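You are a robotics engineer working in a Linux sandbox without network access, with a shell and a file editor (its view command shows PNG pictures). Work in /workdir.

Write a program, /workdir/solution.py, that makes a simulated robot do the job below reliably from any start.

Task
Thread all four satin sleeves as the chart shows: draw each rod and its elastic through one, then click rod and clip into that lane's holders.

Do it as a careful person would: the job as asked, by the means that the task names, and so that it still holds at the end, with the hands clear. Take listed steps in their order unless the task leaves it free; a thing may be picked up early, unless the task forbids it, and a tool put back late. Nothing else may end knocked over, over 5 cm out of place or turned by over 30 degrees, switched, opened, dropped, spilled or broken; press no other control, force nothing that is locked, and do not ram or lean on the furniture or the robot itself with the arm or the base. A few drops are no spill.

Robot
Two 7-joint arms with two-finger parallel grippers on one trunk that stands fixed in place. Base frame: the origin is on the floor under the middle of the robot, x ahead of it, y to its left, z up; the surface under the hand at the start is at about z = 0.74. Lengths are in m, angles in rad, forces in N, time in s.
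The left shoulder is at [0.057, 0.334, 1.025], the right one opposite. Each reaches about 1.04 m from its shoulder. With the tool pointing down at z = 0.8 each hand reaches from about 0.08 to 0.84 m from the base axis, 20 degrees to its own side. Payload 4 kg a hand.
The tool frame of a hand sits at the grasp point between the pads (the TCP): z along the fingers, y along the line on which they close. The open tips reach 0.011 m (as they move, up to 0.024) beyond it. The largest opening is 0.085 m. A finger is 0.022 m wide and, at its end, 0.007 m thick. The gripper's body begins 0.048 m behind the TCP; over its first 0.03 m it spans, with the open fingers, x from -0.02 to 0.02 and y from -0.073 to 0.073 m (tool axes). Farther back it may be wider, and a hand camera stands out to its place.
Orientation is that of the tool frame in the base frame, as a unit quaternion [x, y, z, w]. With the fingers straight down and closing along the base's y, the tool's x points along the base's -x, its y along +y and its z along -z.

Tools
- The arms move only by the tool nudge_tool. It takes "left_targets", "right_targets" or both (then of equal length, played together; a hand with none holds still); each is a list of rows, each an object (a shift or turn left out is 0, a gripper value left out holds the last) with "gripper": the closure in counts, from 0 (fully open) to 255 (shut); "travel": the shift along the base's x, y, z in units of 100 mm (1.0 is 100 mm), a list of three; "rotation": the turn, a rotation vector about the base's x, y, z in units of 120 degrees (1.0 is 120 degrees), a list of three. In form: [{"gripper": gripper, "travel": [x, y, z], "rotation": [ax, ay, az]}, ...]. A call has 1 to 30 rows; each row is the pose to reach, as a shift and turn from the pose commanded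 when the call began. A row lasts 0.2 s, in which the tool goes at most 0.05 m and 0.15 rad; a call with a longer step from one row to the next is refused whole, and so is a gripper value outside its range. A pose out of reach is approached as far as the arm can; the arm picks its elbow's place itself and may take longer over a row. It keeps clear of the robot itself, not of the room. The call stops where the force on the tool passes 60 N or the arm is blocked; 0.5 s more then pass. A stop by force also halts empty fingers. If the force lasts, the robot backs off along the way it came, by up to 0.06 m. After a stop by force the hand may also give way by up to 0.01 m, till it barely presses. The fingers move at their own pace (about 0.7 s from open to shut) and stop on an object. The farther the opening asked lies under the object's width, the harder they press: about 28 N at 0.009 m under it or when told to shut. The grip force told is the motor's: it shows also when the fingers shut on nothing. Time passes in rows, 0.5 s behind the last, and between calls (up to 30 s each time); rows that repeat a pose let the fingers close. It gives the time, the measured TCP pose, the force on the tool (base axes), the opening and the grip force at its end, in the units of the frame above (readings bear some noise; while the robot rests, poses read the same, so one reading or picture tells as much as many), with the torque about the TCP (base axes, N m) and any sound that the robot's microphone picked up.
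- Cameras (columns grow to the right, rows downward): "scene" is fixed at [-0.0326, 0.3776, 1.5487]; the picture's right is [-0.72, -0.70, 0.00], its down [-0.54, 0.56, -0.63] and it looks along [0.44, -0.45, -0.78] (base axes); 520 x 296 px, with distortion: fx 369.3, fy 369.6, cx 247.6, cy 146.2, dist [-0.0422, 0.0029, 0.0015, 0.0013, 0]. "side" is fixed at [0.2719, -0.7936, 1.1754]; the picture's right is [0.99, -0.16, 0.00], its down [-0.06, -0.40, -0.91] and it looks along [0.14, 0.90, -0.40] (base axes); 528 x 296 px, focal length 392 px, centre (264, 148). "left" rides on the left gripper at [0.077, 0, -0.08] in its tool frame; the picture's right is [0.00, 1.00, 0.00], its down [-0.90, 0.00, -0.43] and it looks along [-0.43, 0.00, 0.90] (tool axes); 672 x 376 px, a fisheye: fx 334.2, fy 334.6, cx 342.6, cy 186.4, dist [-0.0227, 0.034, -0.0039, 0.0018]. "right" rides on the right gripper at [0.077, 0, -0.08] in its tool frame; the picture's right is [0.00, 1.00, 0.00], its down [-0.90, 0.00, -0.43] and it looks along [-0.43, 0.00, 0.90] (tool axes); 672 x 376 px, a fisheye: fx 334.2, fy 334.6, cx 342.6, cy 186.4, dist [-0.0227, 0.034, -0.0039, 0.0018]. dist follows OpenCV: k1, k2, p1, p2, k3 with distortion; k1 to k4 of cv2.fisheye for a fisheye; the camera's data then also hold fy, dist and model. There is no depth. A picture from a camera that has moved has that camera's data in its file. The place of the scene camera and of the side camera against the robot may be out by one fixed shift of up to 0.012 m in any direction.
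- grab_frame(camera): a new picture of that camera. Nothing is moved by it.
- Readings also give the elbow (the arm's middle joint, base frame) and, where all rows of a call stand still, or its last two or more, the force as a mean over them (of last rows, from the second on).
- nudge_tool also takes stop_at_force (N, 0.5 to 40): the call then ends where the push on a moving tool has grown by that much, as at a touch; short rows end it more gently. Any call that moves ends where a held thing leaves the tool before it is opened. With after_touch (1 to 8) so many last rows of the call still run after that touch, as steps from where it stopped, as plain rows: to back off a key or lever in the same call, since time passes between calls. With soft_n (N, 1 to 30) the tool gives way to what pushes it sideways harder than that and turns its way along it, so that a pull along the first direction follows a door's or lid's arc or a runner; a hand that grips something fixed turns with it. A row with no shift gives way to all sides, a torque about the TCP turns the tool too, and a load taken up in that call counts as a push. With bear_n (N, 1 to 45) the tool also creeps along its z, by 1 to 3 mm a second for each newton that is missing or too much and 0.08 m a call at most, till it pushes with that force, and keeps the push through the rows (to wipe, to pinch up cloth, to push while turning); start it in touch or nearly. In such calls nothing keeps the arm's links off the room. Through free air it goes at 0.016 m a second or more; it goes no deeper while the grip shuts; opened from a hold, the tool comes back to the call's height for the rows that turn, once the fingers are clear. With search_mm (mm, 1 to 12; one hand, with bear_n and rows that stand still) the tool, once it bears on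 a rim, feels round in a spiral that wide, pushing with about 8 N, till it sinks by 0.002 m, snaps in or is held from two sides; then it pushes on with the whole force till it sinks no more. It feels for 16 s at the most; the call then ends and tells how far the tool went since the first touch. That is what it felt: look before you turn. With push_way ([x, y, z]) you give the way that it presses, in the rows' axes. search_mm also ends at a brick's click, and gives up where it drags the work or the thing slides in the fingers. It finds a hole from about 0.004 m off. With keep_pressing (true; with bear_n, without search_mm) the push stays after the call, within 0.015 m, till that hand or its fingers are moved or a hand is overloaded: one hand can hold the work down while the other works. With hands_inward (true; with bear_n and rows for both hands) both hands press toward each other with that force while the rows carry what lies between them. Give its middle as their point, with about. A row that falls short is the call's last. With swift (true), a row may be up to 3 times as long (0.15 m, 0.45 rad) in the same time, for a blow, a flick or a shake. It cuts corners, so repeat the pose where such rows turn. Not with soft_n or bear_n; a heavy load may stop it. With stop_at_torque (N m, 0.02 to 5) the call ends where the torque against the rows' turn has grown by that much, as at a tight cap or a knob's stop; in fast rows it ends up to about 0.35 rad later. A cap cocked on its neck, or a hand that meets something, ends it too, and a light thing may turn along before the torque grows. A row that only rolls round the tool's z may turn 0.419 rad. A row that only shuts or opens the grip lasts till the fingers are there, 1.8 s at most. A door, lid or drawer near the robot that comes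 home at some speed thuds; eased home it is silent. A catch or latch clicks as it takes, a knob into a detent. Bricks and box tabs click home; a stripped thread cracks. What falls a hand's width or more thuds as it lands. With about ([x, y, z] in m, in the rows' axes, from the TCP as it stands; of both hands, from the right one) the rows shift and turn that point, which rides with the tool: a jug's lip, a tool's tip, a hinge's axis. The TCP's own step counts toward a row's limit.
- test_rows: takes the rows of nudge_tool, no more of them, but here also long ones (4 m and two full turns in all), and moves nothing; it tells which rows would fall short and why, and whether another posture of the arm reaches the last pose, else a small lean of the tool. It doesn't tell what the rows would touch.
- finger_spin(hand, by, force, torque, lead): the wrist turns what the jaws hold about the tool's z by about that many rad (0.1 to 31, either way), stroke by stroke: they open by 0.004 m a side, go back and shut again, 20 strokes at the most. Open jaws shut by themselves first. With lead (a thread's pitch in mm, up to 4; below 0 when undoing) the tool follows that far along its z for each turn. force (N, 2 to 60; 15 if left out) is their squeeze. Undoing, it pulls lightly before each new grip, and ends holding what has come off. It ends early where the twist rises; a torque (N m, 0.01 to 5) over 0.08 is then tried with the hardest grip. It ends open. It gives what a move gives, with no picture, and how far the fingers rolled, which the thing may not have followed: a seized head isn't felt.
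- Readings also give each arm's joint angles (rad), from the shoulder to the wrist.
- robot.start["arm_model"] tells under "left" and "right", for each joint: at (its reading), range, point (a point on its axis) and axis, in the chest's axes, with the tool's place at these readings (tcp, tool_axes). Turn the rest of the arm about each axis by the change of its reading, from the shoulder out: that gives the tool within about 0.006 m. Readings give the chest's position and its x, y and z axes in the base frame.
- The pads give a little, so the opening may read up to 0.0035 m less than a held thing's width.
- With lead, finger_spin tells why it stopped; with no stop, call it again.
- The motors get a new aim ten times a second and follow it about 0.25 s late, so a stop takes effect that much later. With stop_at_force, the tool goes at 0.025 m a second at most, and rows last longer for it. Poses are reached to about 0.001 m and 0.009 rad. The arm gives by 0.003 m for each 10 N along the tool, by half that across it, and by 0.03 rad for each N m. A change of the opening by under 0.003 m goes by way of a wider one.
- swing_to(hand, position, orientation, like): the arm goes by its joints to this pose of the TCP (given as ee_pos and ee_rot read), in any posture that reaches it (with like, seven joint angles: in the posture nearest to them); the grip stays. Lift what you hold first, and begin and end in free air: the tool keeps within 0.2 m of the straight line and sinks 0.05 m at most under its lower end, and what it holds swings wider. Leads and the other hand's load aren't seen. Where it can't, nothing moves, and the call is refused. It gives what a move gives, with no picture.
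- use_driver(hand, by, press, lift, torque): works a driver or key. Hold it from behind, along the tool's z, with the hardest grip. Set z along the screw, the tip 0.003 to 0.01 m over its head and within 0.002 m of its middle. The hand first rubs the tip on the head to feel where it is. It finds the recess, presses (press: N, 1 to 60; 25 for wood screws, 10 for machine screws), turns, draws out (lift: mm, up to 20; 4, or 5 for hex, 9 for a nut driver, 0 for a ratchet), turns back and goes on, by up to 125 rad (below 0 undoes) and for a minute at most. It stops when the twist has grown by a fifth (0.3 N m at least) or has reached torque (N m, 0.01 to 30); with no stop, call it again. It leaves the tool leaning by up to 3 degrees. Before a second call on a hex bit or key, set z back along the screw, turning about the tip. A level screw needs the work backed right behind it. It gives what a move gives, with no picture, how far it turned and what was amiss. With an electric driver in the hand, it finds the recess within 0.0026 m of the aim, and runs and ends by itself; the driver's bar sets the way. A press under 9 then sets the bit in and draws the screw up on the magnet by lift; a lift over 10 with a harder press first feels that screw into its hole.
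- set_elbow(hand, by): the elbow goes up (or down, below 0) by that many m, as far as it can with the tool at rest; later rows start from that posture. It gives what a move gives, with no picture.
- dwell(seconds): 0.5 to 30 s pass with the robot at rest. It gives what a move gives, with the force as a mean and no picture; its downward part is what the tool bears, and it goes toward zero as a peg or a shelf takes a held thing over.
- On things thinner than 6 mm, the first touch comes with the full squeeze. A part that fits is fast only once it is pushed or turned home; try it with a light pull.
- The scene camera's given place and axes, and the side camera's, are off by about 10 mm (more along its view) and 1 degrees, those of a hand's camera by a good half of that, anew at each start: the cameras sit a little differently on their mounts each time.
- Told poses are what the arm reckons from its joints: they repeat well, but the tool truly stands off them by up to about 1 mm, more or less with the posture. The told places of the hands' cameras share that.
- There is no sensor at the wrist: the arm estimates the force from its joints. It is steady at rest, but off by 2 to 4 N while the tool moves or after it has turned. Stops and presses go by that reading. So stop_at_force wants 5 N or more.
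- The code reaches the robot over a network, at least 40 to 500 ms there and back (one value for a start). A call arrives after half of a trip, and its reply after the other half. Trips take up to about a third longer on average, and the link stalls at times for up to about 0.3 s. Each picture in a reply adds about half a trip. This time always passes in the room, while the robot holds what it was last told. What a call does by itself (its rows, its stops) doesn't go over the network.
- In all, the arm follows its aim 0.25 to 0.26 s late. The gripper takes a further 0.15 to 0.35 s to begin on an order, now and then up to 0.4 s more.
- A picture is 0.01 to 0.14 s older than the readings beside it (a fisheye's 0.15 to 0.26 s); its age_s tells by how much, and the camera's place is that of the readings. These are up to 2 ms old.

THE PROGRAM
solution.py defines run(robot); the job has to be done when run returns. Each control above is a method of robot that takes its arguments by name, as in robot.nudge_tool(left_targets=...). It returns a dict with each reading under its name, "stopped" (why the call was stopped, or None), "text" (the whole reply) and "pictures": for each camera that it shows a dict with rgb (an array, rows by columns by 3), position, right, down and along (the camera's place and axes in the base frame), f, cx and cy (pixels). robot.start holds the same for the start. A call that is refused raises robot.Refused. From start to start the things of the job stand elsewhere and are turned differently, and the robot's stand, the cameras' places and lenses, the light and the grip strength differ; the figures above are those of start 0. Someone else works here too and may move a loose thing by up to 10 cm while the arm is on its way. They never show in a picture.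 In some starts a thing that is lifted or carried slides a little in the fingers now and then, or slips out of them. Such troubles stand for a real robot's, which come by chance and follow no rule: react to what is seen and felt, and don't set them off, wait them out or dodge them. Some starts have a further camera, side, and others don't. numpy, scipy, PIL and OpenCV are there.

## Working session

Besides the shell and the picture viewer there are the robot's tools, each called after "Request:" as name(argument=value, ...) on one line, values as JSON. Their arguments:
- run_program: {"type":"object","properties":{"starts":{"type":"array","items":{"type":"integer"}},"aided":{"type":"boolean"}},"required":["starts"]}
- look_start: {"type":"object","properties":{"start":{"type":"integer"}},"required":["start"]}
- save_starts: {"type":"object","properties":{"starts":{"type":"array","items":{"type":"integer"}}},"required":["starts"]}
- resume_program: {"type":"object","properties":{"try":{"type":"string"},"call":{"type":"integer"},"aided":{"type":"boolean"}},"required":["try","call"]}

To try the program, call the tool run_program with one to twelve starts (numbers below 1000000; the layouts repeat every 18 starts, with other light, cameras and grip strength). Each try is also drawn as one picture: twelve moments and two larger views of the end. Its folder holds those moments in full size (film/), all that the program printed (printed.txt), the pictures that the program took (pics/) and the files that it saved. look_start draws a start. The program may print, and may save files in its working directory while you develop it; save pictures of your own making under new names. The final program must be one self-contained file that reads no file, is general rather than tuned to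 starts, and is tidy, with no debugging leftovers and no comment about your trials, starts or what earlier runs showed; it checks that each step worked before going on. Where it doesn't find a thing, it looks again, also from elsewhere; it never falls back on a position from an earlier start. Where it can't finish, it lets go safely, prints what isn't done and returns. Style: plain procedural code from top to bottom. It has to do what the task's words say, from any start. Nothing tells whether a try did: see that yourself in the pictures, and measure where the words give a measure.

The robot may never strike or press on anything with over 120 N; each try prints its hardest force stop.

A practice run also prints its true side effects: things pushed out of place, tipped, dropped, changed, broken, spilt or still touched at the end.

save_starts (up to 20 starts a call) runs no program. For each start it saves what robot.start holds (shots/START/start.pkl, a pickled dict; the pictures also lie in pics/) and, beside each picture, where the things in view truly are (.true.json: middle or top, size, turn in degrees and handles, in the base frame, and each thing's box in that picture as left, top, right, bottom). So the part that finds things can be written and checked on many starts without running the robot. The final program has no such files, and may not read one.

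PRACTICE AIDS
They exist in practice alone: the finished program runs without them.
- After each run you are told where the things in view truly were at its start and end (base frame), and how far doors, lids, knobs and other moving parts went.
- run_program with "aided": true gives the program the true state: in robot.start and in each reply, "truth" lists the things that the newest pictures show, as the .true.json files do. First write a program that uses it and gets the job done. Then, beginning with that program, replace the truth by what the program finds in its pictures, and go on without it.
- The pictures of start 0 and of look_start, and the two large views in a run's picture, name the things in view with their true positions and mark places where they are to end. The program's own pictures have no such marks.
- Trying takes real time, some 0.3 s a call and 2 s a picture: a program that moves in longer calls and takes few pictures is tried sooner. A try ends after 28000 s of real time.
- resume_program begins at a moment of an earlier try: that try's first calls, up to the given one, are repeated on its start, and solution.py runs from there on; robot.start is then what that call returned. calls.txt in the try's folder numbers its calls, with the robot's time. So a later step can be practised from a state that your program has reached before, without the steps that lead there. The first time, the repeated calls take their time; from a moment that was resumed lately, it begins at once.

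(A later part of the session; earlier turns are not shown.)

View /workdir/v/a.png

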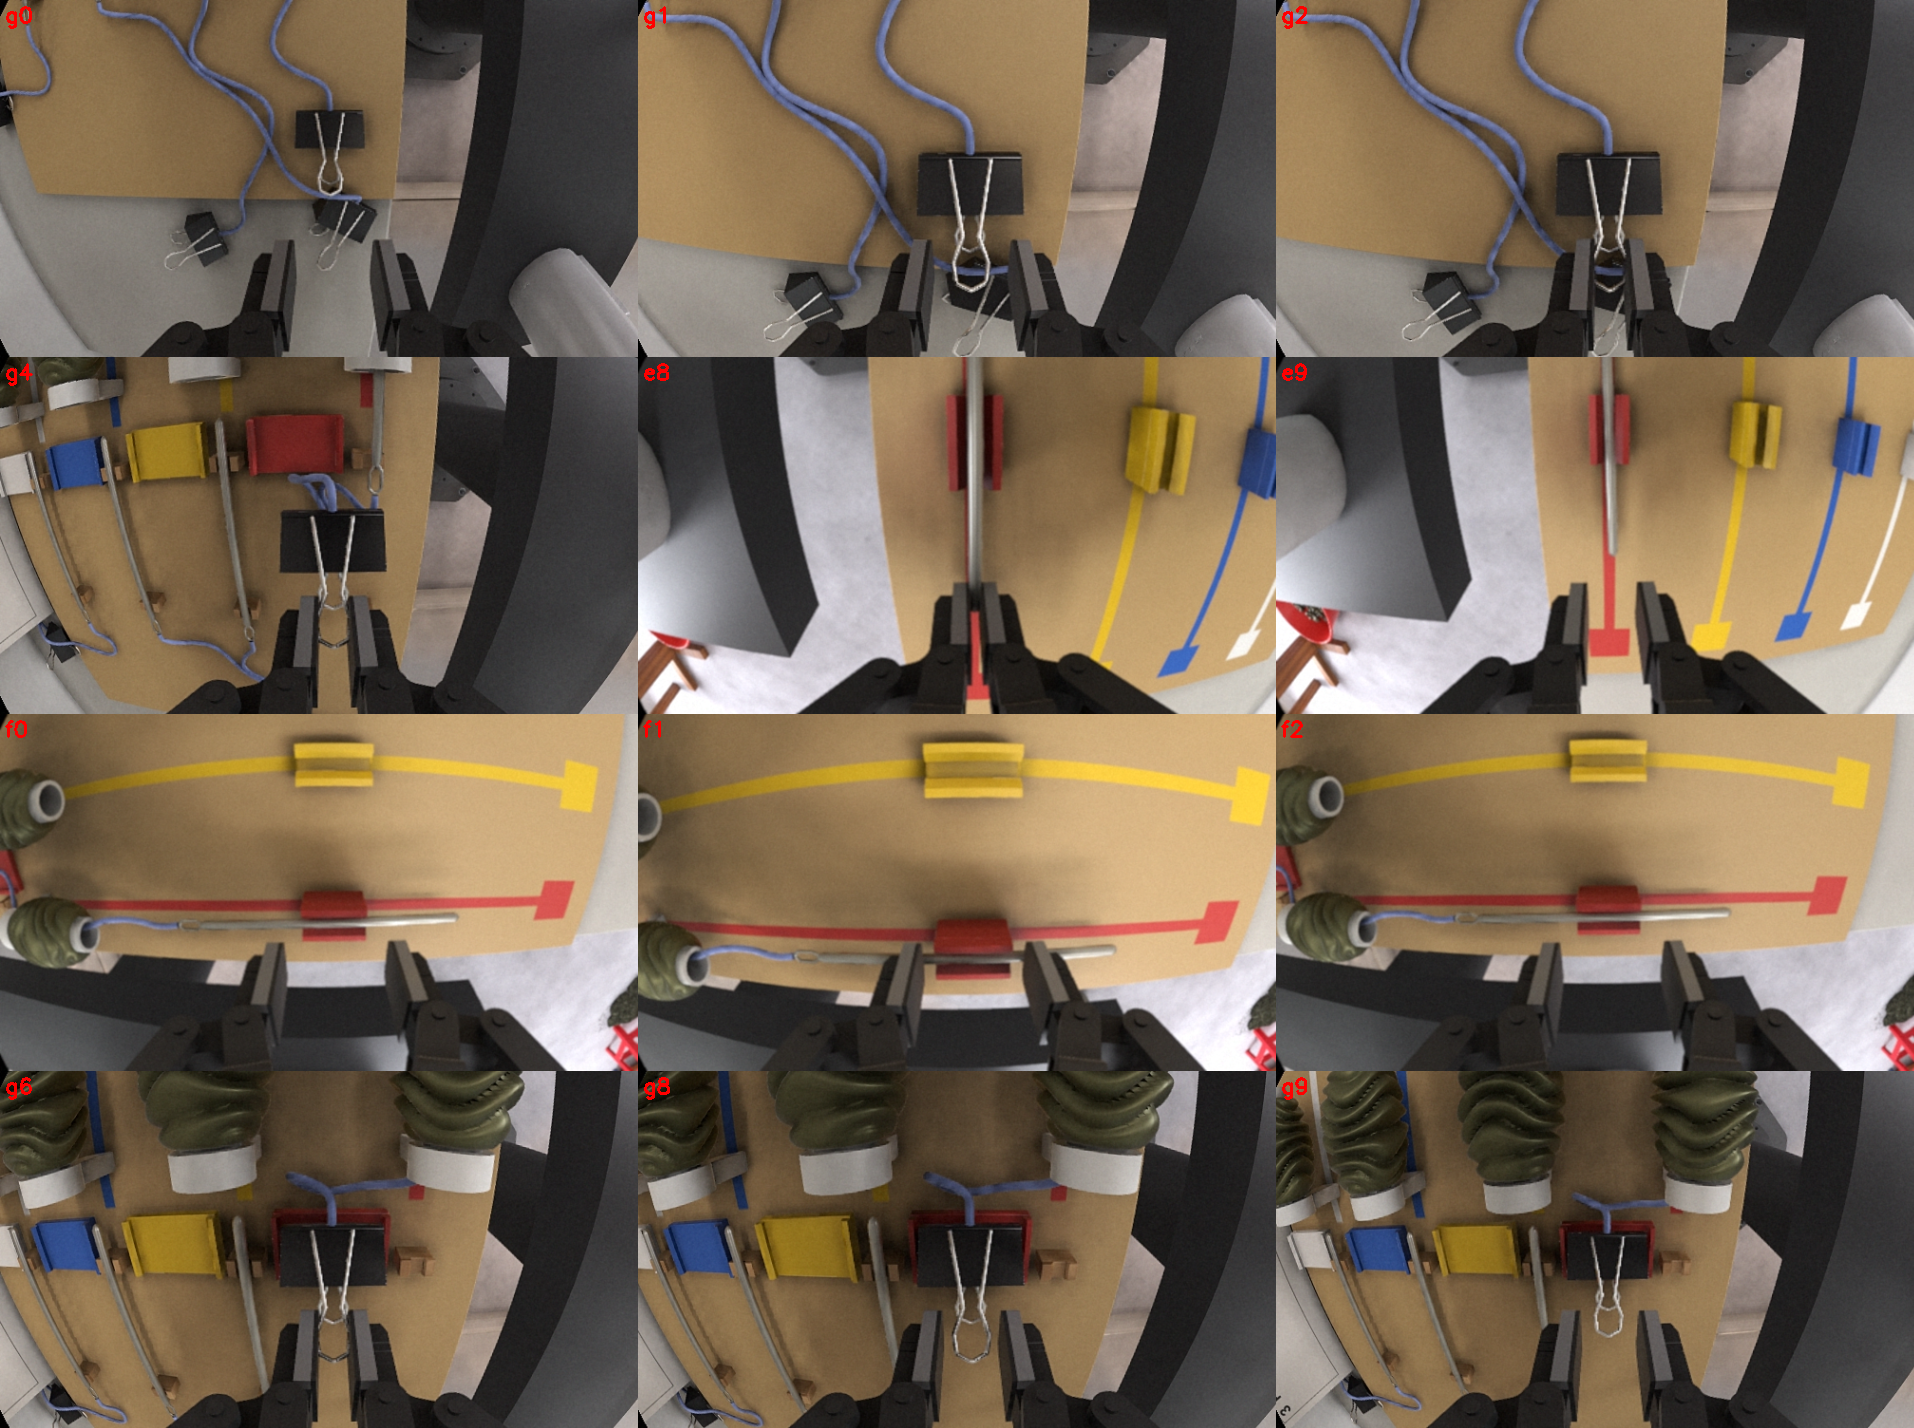

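```bash
cd /workdir; ls; ls src dev; cat src/a_head.py src/b_camera.py src/c_jig.py; cat dev/lib.py; cat /tmp/t.py
```

```text
dev
pics
runs
shots
solution.py
src
start0
v
dev:
base0.py
base1.py
cal0.pk
camlib.py
fitlib.py
lib.py
measure_jig.py
mont.py

src:
a_head.py
b_camera.py
c_jig.py
"""Thread four sleeves: draw each rod and its elastic through a tube, then click rod and clip home.

The jig frame has its origin in the middle of the board's top face: u runs across the lanes (from
the red to the white one), v along them (from the rod holders to the cradles) and w up.
"""
import itertools

import cv2
import numpy as np
from scipy import ndimage
from scipy.optimize import least_squares
from scipy.spatial import ConvexHull, cKDTree
from scipy.spatial.transform import Rotation

# ---------------------------------------------------------------- sizes of the things (m)

TABLE_Z = 0.74
BOARD_HALF = np.array([0.1672, 0.36])
BOARD_THICK = 0.012
LANE_COLOURS = ("red", "yellow", "blue", "white")
LANE_U = -0.127 + 0.076 * np.arange(4)
TUBE_W, TUBE_MOUTH_V, TUBE_END_V = 0.0355, 0.040, -0.0385
HOLDER_V, HOLDER_SEAT_W, HOLDER_TOP_W = -0.1755, 0.018, 0.022
TRAY_DU, TRAY_V, TRAY_FLOOR_W = 0.038, 0.0774, 0.006
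CRADLE_V, CRADLE_SEAT_W = (0.084, 0.186), 0.0143
ROD_LENGTH, ROD_RADIUS, EYE_LENGTH = 0.15, 0.0025, 0.014
CORD_LENGTH, CORD_RADIUS = 0.24, 0.0018
TIP_REACH = 0.024            # how far the shut fingertips reach beyond the TCP
HANDS = ("left", "right")


# ---------------------------------------------------------------- hand cameras

def unit(vector):
    return vector / np.maximum(np.linalg.norm(vector, axis=-1, keepdims=True), 1e-12)


def make_view(picture, hand, reading):
    """A hand camera's picture with its told place and the mask of what the fingers leave free."""
    left, _, right = np.linalg.svd(np.array([picture["right"], picture["down"], picture["along"]], float).T)
    view = {"rgb": picture["rgb"], "hand": hand, "told_place": np.array(picture["position"], float),
            "told_axes": left @ right, "focal": np.array([picture["f"], picture["fy"]]),
            "centre": np.array([picture["cx"], picture["cy"]]), "dist": np.array(picture["dist"], float),
            "tcp": np.array(reading[hand + "_ee_pos"], float),
            "tool": Rotation.from_quat(reading[hand + "_ee_rot"]).as_matrix(),
            "width": reading[hand + "_width"]}
    view["log"] = np.log(cv2.GaussianBlur(view["rgb"].astype(np.float32), (0, 0), 0.7) + 8)
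    return view


def mount(view, error):
    """Correct the view's place by the camera's mounting error (shift and turn in its own axes)."""
    view["place"] = view["told_place"] + view["told_axes"] @ error[:3]
    view["axes"] = view["told_axes"] @ Rotation.from_rotvec(error[3:]).as_matrix()
    return view


def lens_stretch(view, angle):
    k, square = view["dist"], angle * angle
    return 1 + square * (k[0] + square * (k[1] + square * (k[2] + square * k[3])))


def project(view, points):
    local = (points - view["place"]) @ view["axes"]
    radius = np.maximum(np.hypot(local[..., 0], local[..., 1]), 1e-9)
    angle = np.minimum(np.arctan2(radius, local[..., 2]), 1.6)
    return local[..., :2] * (angle * lens_stretch(view, angle) / radius)[..., None] * view["focal"] + view["centre"]


def rays(view, pixels):
    flat = (pixels - view["centre"]) / view["focal"]
    angle = radius = np.maximum(np.hypot(flat[..., 0], flat[..., 1]), 1e-9)
    for _ in range(6):
        angle = radius / lens_stretch(view, angle)
    local = np.concatenate([flat * (np.sin(angle) / radius)[..., None], np.cos(angle)[..., None]], -1)
    return local @ view["axes"].T


def sample(image, pixels, outside=0.0):
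    """Bilinear values of an image at an array of (column, row) places."""
    flat = np.asarray(pixels, np.float32).reshape(-1, 2)
    count = len(flat)
    flat = np.concatenate([flat, np.zeros((1024 - count % 1024, 2), np.float32)]).reshape(-1, 1024, 2)
    values = cv2.remap(image, flat, None, cv2.INTER_LINEAR, borderValue=[outside] * 3)
    return values.reshape((-1,) + image.shape[2:])[:count].reshape(np.shape(pixels)[:-1] + image.shape[2:])


def box(x0, x1, y0, y1, z0, z1):
    return np.array(list(itertools.product((x0, x1), (y0, y1), (z0, z1))), float)


def finger_parts(width):
    """Convex hulls round pads, finger backs and links, in the tool frame."""
    half = width / 2
    tip = 0.011 + 0.013 * np.sqrt(max(0.0, 1 - (width / 0.086) ** 2))
    parts = []
    for side in (-1, 1):
        pad = box(-0.012, 0.012, half - 0.001, half + 0.009, tip - 0.038, tip + 0.001)
        back = np.vstack([box(-0.009, 0.009, half, half + 0.012, tip - 0.012, tip - 0.010),
                          box(-0.009, 0.009, half, half + 0.018, tip - 0.045, tip - 0.035)])
        links = np.vstack([box(-0.020, 0.020, half + 0.001, half + 0.033, tip - 0.050, tip - 0.038),
                           box(-0.020, 0.020, 0.008, 0.073, -0.095, -0.075)])
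        parts += [part * [1, side, 1] for part in (pad, back, links)]
    return parts


def outline(view, corners):
    """The picture polygon of a convex body."""
    first, second = np.triu_indices(len(corners), 1)
    points = np.vstack([corners[first] + (corners[second] - corners[first]) * t for t in np.linspace(0, 1, 5)])
    return cv2.convexHull(np.round(np.clip(project(view, points), -4000, 4000)).astype(np.int32))


def free_mask(view, margin=2):
    """1 where the picture shows the room, 0 on the fingers, the border and the lens's dark corners."""
    height, width = view["rgb"].shape[:2]
    columns, rows = np.meshgrid(np.arange(width), np.arange(height))
    radius = np.hypot((columns - view["centre"][0]) / view["focal"][0], (rows - view["centre"][1]) / view["focal"][1])
    mask = (radius < 1.04).astype(np.uint8)
    for part in finger_parts(view["width"]):
        cv2.fillConvexPoly(mask, outline(view, part @ view["tool"].T + view["tcp"]), 0)
    kernel = np.ones((2 * margin + 1, 2 * margin + 1), np.uint8)
    return cv2.erode(mask, kernel, borderValue=0).astype(np.float32)


# ---------------------------------------------------------------- the jig: model, search and fit

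def prism(profile, v0, v1):
    return np.array([[u, v, w] for u, w in profile for v in (v0, v1)])


def cylinder(u, w, radius, v0, v1, sides=12):
    angles = np.arange(sides) * 2 * np.pi / sides
    return prism(zip(u + radius * np.cos(angles), w + radius * np.sin(angles)), v0, v1)


def jig_parts():
    """The jig as named convex parts, in the jig frame."""
    parts = [("board", box(-BOARD_HALF[0], BOARD_HALF[0], -BOARD_HALF[1], BOARD_HALF[1], -BOARD_THICK, 0))]
    for colour, u in zip(LANE_COLOURS, LANE_U):
        tray = u + TRAY_DU
        shapes = [box(u - 0.0034, u + 0.0034, -0.324, 0.058, 0, 0.0002),
                  box(u - 0.0143, u + 0.0143, -0.3385, -0.31, 0, 0.0002),
                  box(u - 0.0085, u + 0.0085, HOLDER_V - 0.016, HOLDER_V + 0.016, 0, 0.0155),
                  box(tray - 0.0246, tray + 0.0246, TRAY_V - 0.0151, TRAY_V + 0.0151, 0, TRAY_FLOOR_W)]
        for side in (-1, 1):
            jaw = ((0.003, 0.0155), (0.0085, 0.0155), (0.009, HOLDER_TOP_W), (0.006, HOLDER_TOP_W), (0.003, 0.019))
            shapes.append(prism([(u + side * du, w) for du, w in jaw], HOLDER_V - 0.016, HOLDER_V + 0.016))
            shapes.append(box(tray + side * 0.021, tray + side * 0.0246, TRAY_V - 0.0151, TRAY_V + 0.0151, 0, 0.0098))
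        parts += [(colour, shape) for shape in shapes]
        parts += [("tube", cylinder(u, TUBE_W, 0.0145, 0.026, TUBE_MOUTH_V)),
                  ("tube", cylinder(u, TUBE_W, 0.0103, TUBE_END_V, 0.026)),
                  ("tube", box(u - 0.008, u + 0.008, 0.028, TUBE_MOUTH_V, 0, TUBE_W)),
                  ("sleeve", np.vstack([cylinder(u, TUBE_W, 0.0225, -0.018, 0.012),
                                        cylinder(u, TUBE_W, 0.0145, -0.034, 0.027)]))]
        parts += [("cradle", box(u - 0.009, u + 0.009, v - 0.004, v + 0.004, 0, 0.0175)) for v in CRADLE_V]
    return [(name, corners, ConvexHull(corners).equations) for name, corners in parts]


JIG_PARTS = jig_parts()
JIG_NAMES = np.array([part[0] for part in JIG_PARTS] + ["none"])


def turn_z(angle):
    return np.array([[np.cos(angle), -np.sin(angle), 0], [np.sin(angle), np.cos(angle), 0], [0, 0, 1]])


def to_base(jig, points):
    """jig is (x, y, z, yaw) of the jig frame in the base frame."""
    return np.asarray(points, float) @ turn_z(jig[3]).T + jig[:3]


def to_jig(jig, points):
    return (np.asarray(points, float) - jig[:3]) @ turn_z(jig[3])


def first_hit(origin, directions, hulls):
    """For each ray the index of the first convex hull that it meets (-1 for none) and the distance."""
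    nearest, index = np.full(len(directions), np.inf), np.full(len(directions), -1)
    for number, planes in enumerate(hulls):
        slope = directions @ planes[:, :3].T
        reach = -(planes[:, :3] @ origin + planes[:, 3]) / np.where(np.abs(slope) < 1e-12, 1e-12, slope)
        enter = np.where(slope < 0, reach, 0).max(1)
        hit = (enter <= np.where(slope >= 0, reach, np.inf).min(1)) & (enter < nearest)
        nearest[hit], index[hit] = enter[hit], number
    return index, nearest


def colour_feature(log, name):
    """A value that is higher on the named colour than on what surrounds it."""
    red, green, blue = log[..., 0], log[..., 1], log[..., 2]
    return {"red": red - green, "yellow": 0.8 * (green - blue), "blue": 0.6 * (blue - red),
            "white": 1.5 * (blue - red), "board": 1.2 * (red - blue)}[name]


def find_jig(views):
    """Rough jig pose from the red, yellow and blue markings, or None."""
    step = 0.003
    xs, ys = np.meshgrid(np.arange(-0.05, 1.0, step), np.arange(-0.9, 0.7, step), indexing="ij")
    plane = np.stack([xs, ys, np.full_like(xs, TABLE_Z + BOARD_THICK + 0.003)], -1)
    evidence = np.zeros((3,) + xs.shape, np.float32)
    for view in views:
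        pixels = project(view, plane)
        for layer, (colour, level) in zip(evidence, (("red", 0.65), ("yellow", 0.8), ("blue", 0.4))):
            mask = (colour_feature(view["log"], colour) > level) * free_mask(view)
            np.maximum(layer, sample(mask, pixels), out=layer)
    evidence = [cv2.GaussianBlur(layer, (0, 0), 1.5) for layer in evidence]
    best_score, best = 0.0, None
    for yaw in np.radians(np.arange(-20, 20.1, 1.0)):
        scores = []
        for layer, colour in zip(evidence, LANE_COLOURS):
            template = np.zeros((181, 261), np.float32)
            for name, corners, _ in JIG_PARTS:
                if name == colour:
                    cells = (corners @ turn_z(yaw).T)[:, 1::-1] / step + [130, 90]
                    cv2.fillConvexPoly(template, cv2.convexHull(np.round(cells).astype(np.int32)), 1)
            scores.append(np.maximum(cv2.filter2D(layer, -1, template / template.sum(), borderType=0), 0))
        score = sum(np.sqrt(score) for score in scores) / 3
        row, column = np.unravel_index(score.argmax(), score.shape)
        if score[row, column] > best_score:
            best_score = score[row, column]
            best = np.array([xs[row, column], ys[row, column], TABLE_Z + BOARD_THICK, yaw])
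    return best if best_score > 0.4 else None


def jig_edges(view, jig):
    """Points on the outlines of the board and of its coloured parts that the view should show."""
    origin = to_jig(jig, view["place"])
    points, tangents, owners = [], [], []
    for name, corners, _ in JIG_PARTS:
        if name in LANE_COLOURS or name == "board":
            offsets = corners - origin
            ring = corners[ConvexHull(offsets[:, :2] / -offsets[:, 2:]).vertices]
            for start, end in zip(ring, np.roll(ring, -1, 0)):
                length = np.linalg.norm(end - start)
                count = int(length / (0.004 if length < 0.06 else 0.01))
                points += [start + (end - start) * (i + 0.5) / count for i in range(count)]
                tangents += [(end - start) / length] * count
                owners += [name] * count
    points, owners = np.array(points), np.array(owners)
    pixels = project(view, to_base(jig, points))
    along = unit(project(view, to_base(jig, points + 1e-4 * np.array(tangents))) - pixels)
    normals = np.stack([-along[:, 1], along[:, 0]], 1)
    keep = sample(free_mask(view, 5), pixels) > 0.99
    points, owners, pixels, normals = points[keep], owners[keep], pixels[keep], normals[keep]
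    hulls = [part[2] for part in JIG_PARTS]
    inner, outer, farther = (JIG_NAMES[first_hit(origin, rays(view, pixels + shift * normals) @ turn_z(jig[3]), hulls)[0]]
                             for shift in (-0.5, 0.7, 3.0))
    beyond = np.where(owners == "board", "none", "board")
    keep = (inner == owners) & (outer == beyond) & (farther == beyond)
    return points[keep], pixels[keep], normals[keep], owners[keep]


def measure_edges(view, pixels, normals, owners, reach):
    """How far along its normal each edge truly lies (pixels); nan where none is seen."""
    steps = np.arange(-reach - 3, reach + 3.01, 0.5)
    lines = pixels[:, None] + steps[None, :, None] * normals[:, None]
    colours, logs = sample(view["rgb"].astype(np.float32), lines), sample(view["log"], lines)
    shifts = np.full(len(pixels), np.nan)
    for i, name in enumerate(owners):
        feature = colour_feature(logs[i], name)
        drop = feature[3:-9] - feature[9:-3]
        k = drop.argmax()
        if drop[k] > 0.25:
            piece = colours[i, k + 1:k + 12] - colours[i, k + 11]
            inside = np.clip(piece @ piece[0] / (piece[0] @ piece[0] + 1e-6), 0, 1)
            shifts[i] = steps[k + 1] + 0.5 * (inside.sum() - 0.5)
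    return shifts


def fit_jig(views, jig, errors, reaches, calibrate):
    """Fit the jig pose, and with calibrate the cameras' mounting errors too, to the views' edges.

    Returns the pose, the errors and the share of the expected edges that was found in place.
    """
    start = np.concatenate([jig] + [errors[hand] for hand in HANDS])
    leeway = np.array([1, 1, 0.001 if calibrate else 0.0003, 1] + ([0.006] * 3 + [0.012] * 3) * 2)
    free = 16 if calibrate else 4
    values, share = start.copy(), 0.0

    def unpack(x):
        x = np.concatenate([x, start[free:]])
        return x[:4], {"left": x[4:10], "right": x[10:16]}

    for reach in reaches:
        jig, errors = unpack(values[:free])
        found, expected = [], 0
        for view in views:
            points, pixels, normals, owners = jig_edges(mount(view, errors[view["hand"]]), jig)
            shifts = measure_edges(view, pixels, normals, owners, reach)
            seen = np.isfinite(shifts)
            expected += len(points)
            found.append((points[seen], (pixels + shifts[:, None] * normals)[seen], normals[seen]))

        def misfit(x):
            pose, mounts = unpack(x)
            gaps = [((project(mount(view, mounts[view["hand"]]), to_base(pose, points)) - targets) * normals).sum(1)
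                    for view, (points, targets, normals) in zip(views, found)]
            return np.concatenate(gaps + [(x - start[:free]) / leeway[:free]])

        result = least_squares(misfit, values[:free], loss="cauchy", f_scale=max(0.6, reach / 5), x_scale=1e-3, max_nfev=15)
        values[:free] = result.x
        share = np.count_nonzero(np.abs(result.fun[:-free]) < 1.5) / max(expected, 40)
    jig, errors = unpack(values[:free])
    for view in views:
        mount(view, errors[view["hand"]])
    return jig, errors, share

import glob,pickle,json,time,sys,os
for _f in sorted(glob.glob('/workdir/src/[a-y]_*.py')):
    exec(compile(open(_f).read(),_f,'exec'))
def save(f,im): cv2.imwrite(f,np.ascontiguousarray(im[:,:,::-1]) if im.ndim==3 else im)
def tile(ims,cols):
    H=max(i.shape[0] for i in ims);W=max(i.shape[1] for i in ims)
    ims=[cv2.copyMakeBorder(i,0,H-i.shape[0]+2,0,W-i.shape[1]+2,0) for i in ims]
    while len(ims)%cols: ims.append(np.zeros_like(ims[0]))
    return np.vstack([np.hstack(ims[i:i+cols]) for i in range(0,len(ims),cols)])
def label(im,t):
    im=np.ascontiguousarray(im); cv2.putText(im,str(t),(4,18),0,0.6,(255,0,0),2); return im
exec(open('/workdir/dev/lib.py').read())
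ims=[]
for s in range(18):
    d=pickle.load(open(f'shots/{s}/start.pkl','rb')); t0=time.time()
    views=[mount(make_view(d['pictures'][h],h,d),np.zeros(6)) for h in HANDS]
    j=find_jig(views); t1=time.time()
    T=[t for t in json.load(open(f'shots/{s}/pics/000_scene.true.json'))['things'] if t['name']=='threading jig'][0]
    j2,e,sh=fit_jig(views,j,{h:np.zeros(6) for h in HANDS},(12,6,3),True)
    print(s,((j[:2]-T['centre'][:2])*1000).round(0),np.degrees(j[3]).round(1),T['yaw']+90,((j2[:2]-T['centre'][:2])*1000).round(1),np.degrees(j2[3]).round(1),round(sh,2),round(t1-t0,1),round(time.time()-t1,1))
j,cs,g=pickle.load(open('dev/cal0.pk','rb'))
for n in ['runs/007_start0/g0','runs/007_start0/g4','runs/007_start0/e8','runs/007_start0/f0','runs/006_start0/f0','runs/005_start0/e2']:
    d=pickle.load(open(n+'.pkl','rb')); h='left' if n[-2]=='g' or n.startswith('runs/006') else 'right'
    v=mount(make_view(d['pic'],h,d['last']),cs[int(h=='right')]); m=free_mask(v)
    im=(255*(v['rgb']/255.)**0.6).astype(np.uint8); im[cv2.morphologyEx(m,cv2.MORPH_GRADIENT,np.ones((2,2)))>0]=(255,0,0); ims.append(im)
save('v/a.png',tile(ims,2))
```

```bash
cd /workdir; cat dev/base1.py; cat dev/mont.py; ls runs; cat shots/0/pics/000_left.json 2>/dev/null | head -50; ls shots/0/pics
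```

```text
import numpy as np, cv2, pickle, time
from scipy.spatial.transform import Rotation as Rot
S = {}
SH={'left':np.array([0.057,0.334]),'right':np.array([0.057,-0.334])}
def orient(a):
    return Rot.from_euler('z',a[0],degrees=True)*Rot.from_quat([0,1,0,0])*Rot.from_euler('YX',a[1:3],degrees=True)
def sync(h,o):
    p=np.array(o[h+'_ee_pos'],float); R=Rot.from_quat(o[h+'_ee_rot'])
    z,y,x=(Rot.from_quat([0,1,0,0]).inv()*R).as_euler('ZYX',degrees=True)
    az=np.degrees(np.arctan2(*(p[:2]-SH[h])[::-1])); q7=np.degrees(o[h+'_joint angles'][6])
    want=az+(180-q7)*(1 if h=='left' else -1)
    yaw=-z+360*np.round((want+z)/360)
    S[h]=np.r_[p,yaw,y,x]
def setup(robot):
    S['robot']=robot; S['last']=robot.start
    for h in SH: sync(h,robot.start)
def counts(w): return int(np.clip(round(255*(1-w/0.085)),0,255))
def say(tag,h):
    o=S['last']; extra=[l for l in o['text'].split('\n') if not l.startswith(('left_','right_','chest','time_s')) and 'allow a turn' not in l]
    print(tag,o['time_s'],o[h+'_ee_pos'],'F',o[h+'_ft_force'],'w',o[h+'_width'],o[h+'_grasp_force'],extra)
def move(h,p=None,yaw=None,pitch=None,roll=None,grip=None,step=0.04,turn=0.14,hold=0,d=None,tag='',**kw):
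    a=S[h].copy(); b=a.copy()
    if p is not None: b[:3]=p
    if d is not None: b[:3]+=d
    for i,v in ((3,yaw),(4,pitch),(5,roll)):
        if v is not None: b[i]=v
    n=max(1,int(np.ceil(max(np.linalg.norm((b-a)[:3])/step,np.radians(np.linalg.norm((b-a)[3:]))/turn))))
    poses=[a+(b-a)*(i+1)/n for i in range(n)]+[b]*hold
    while poses:
        k=20 if abs(b[3]-a[3])>150 else 30
        part,poses=poses[:k],poses[k:]; c=S[h]; rows=[]
        for q in part:
            r={'travel':list((q-c)[:3]*10),'rotation':list((orient(q[3:])*orient(c[3:]).inv()).as_rotvec()/np.radians(120))}
            if grip is not None: r['gripper']=int(grip)
            rows.append(r)
        o=S['robot'].nudge_tool(**{h+'_targets':rows},**kw); S['last']=o; S[h]=part[-1]
        if o['stopped']:
            sync(h,o); break
    say(tag,h)
    return o
def snap(h,name):
    o=S['robot'].grab_frame(camera=h); pic=o['pictures'][h]
    pickle.dump({'pic':pic,'truth':o.get('truth'),'last':{k:v for k,v in S['last'].items() if k!='pictures'}},open(f'{name}.pkl','wb'))
    if o.get('truth'):
        t=o['truth']; t=t['things'] if isinstance(t,dict) else t
        print('   ',name,[(x['name'][-4:],x['centre'],x.get('yaw'),x.get('tilt')) for x in t if x['name'] in('jig rod','stop clip')][S.get('lo',0):S.get('hi',2)])
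    return pic
import sys,cv2,pickle,numpy as np,os
# usage: mont.py out scale cols files...
out,sc,cols=sys.argv[1],float(sys.argv[2]),int(sys.argv[3])
ims=[]
for f in sys.argv[4:]:
    if f.endswith('.pkl'): im=pickle.load(open(f,'rb'))['pic']['rgb'][:,:,::-1].copy()
    else: im=cv2.imread(f)
    im=cv2.resize(im,None,fx=sc,fy=sc,interpolation=cv2.INTER_CUBIC if sc>=1 else cv2.INTER_AREA)
    cv2.putText(im,os.path.basename(f)[:-4],(5,22),0,0.7,(0,0,255),2)
    ims.append(im)
H=max(i.shape[0] for i in ims);W=max(i.shape[1] for i in ims)
ims=[cv2.copyMakeBorder(i,0,H-i.shape[0],0,W-i.shape[1],0) for i in ims]
while len(ims)%cols: ims.append(np.zeros_like(ims[0]))
cv2.imwrite(out,np.vstack([np.hstack(ims[i:i+cols]) for i in range(0,len(ims),cols)]))
002_start14
003_start0
004_start0
005_start0
006_start0
007_start0
008_start0
{"position": [0.3627, 0.3188, 1.1442], "right": [-0.001, 1.0, 0.0023], "down": [0.9019, -0.0001, 0.4318], "along": [0.4318, 0.0025, -0.9019], "f": 334.2, "cx": 342.6, "cy": 186.4, "fy": 334.6, "dist": [-0.0227, 0.034, -0.0039, 0.0018], "model": "fisheye", "age_s": 0.19}000_left.json
000_left.png
000_left.true.json
000_right.json
000_right.png
000_right.true.json
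000_scene.json
000_scene.png
000_scene.true.json
000_side.json
000_side.png
000_side.true.json
```

```bash
cd /workdir; python dev/mont.py v/a.png 0.75 4 shots/{2,3,4,5,14,10}/pics/000_left.png shots/{2,3,4,5,14,10}/pics/000_right.png; python dev/mont.py v/b.png 1 3 shots/{0,1,2,3,4,5,10,12,14}/pics/000_scene.png
```

```text
(no output)
```

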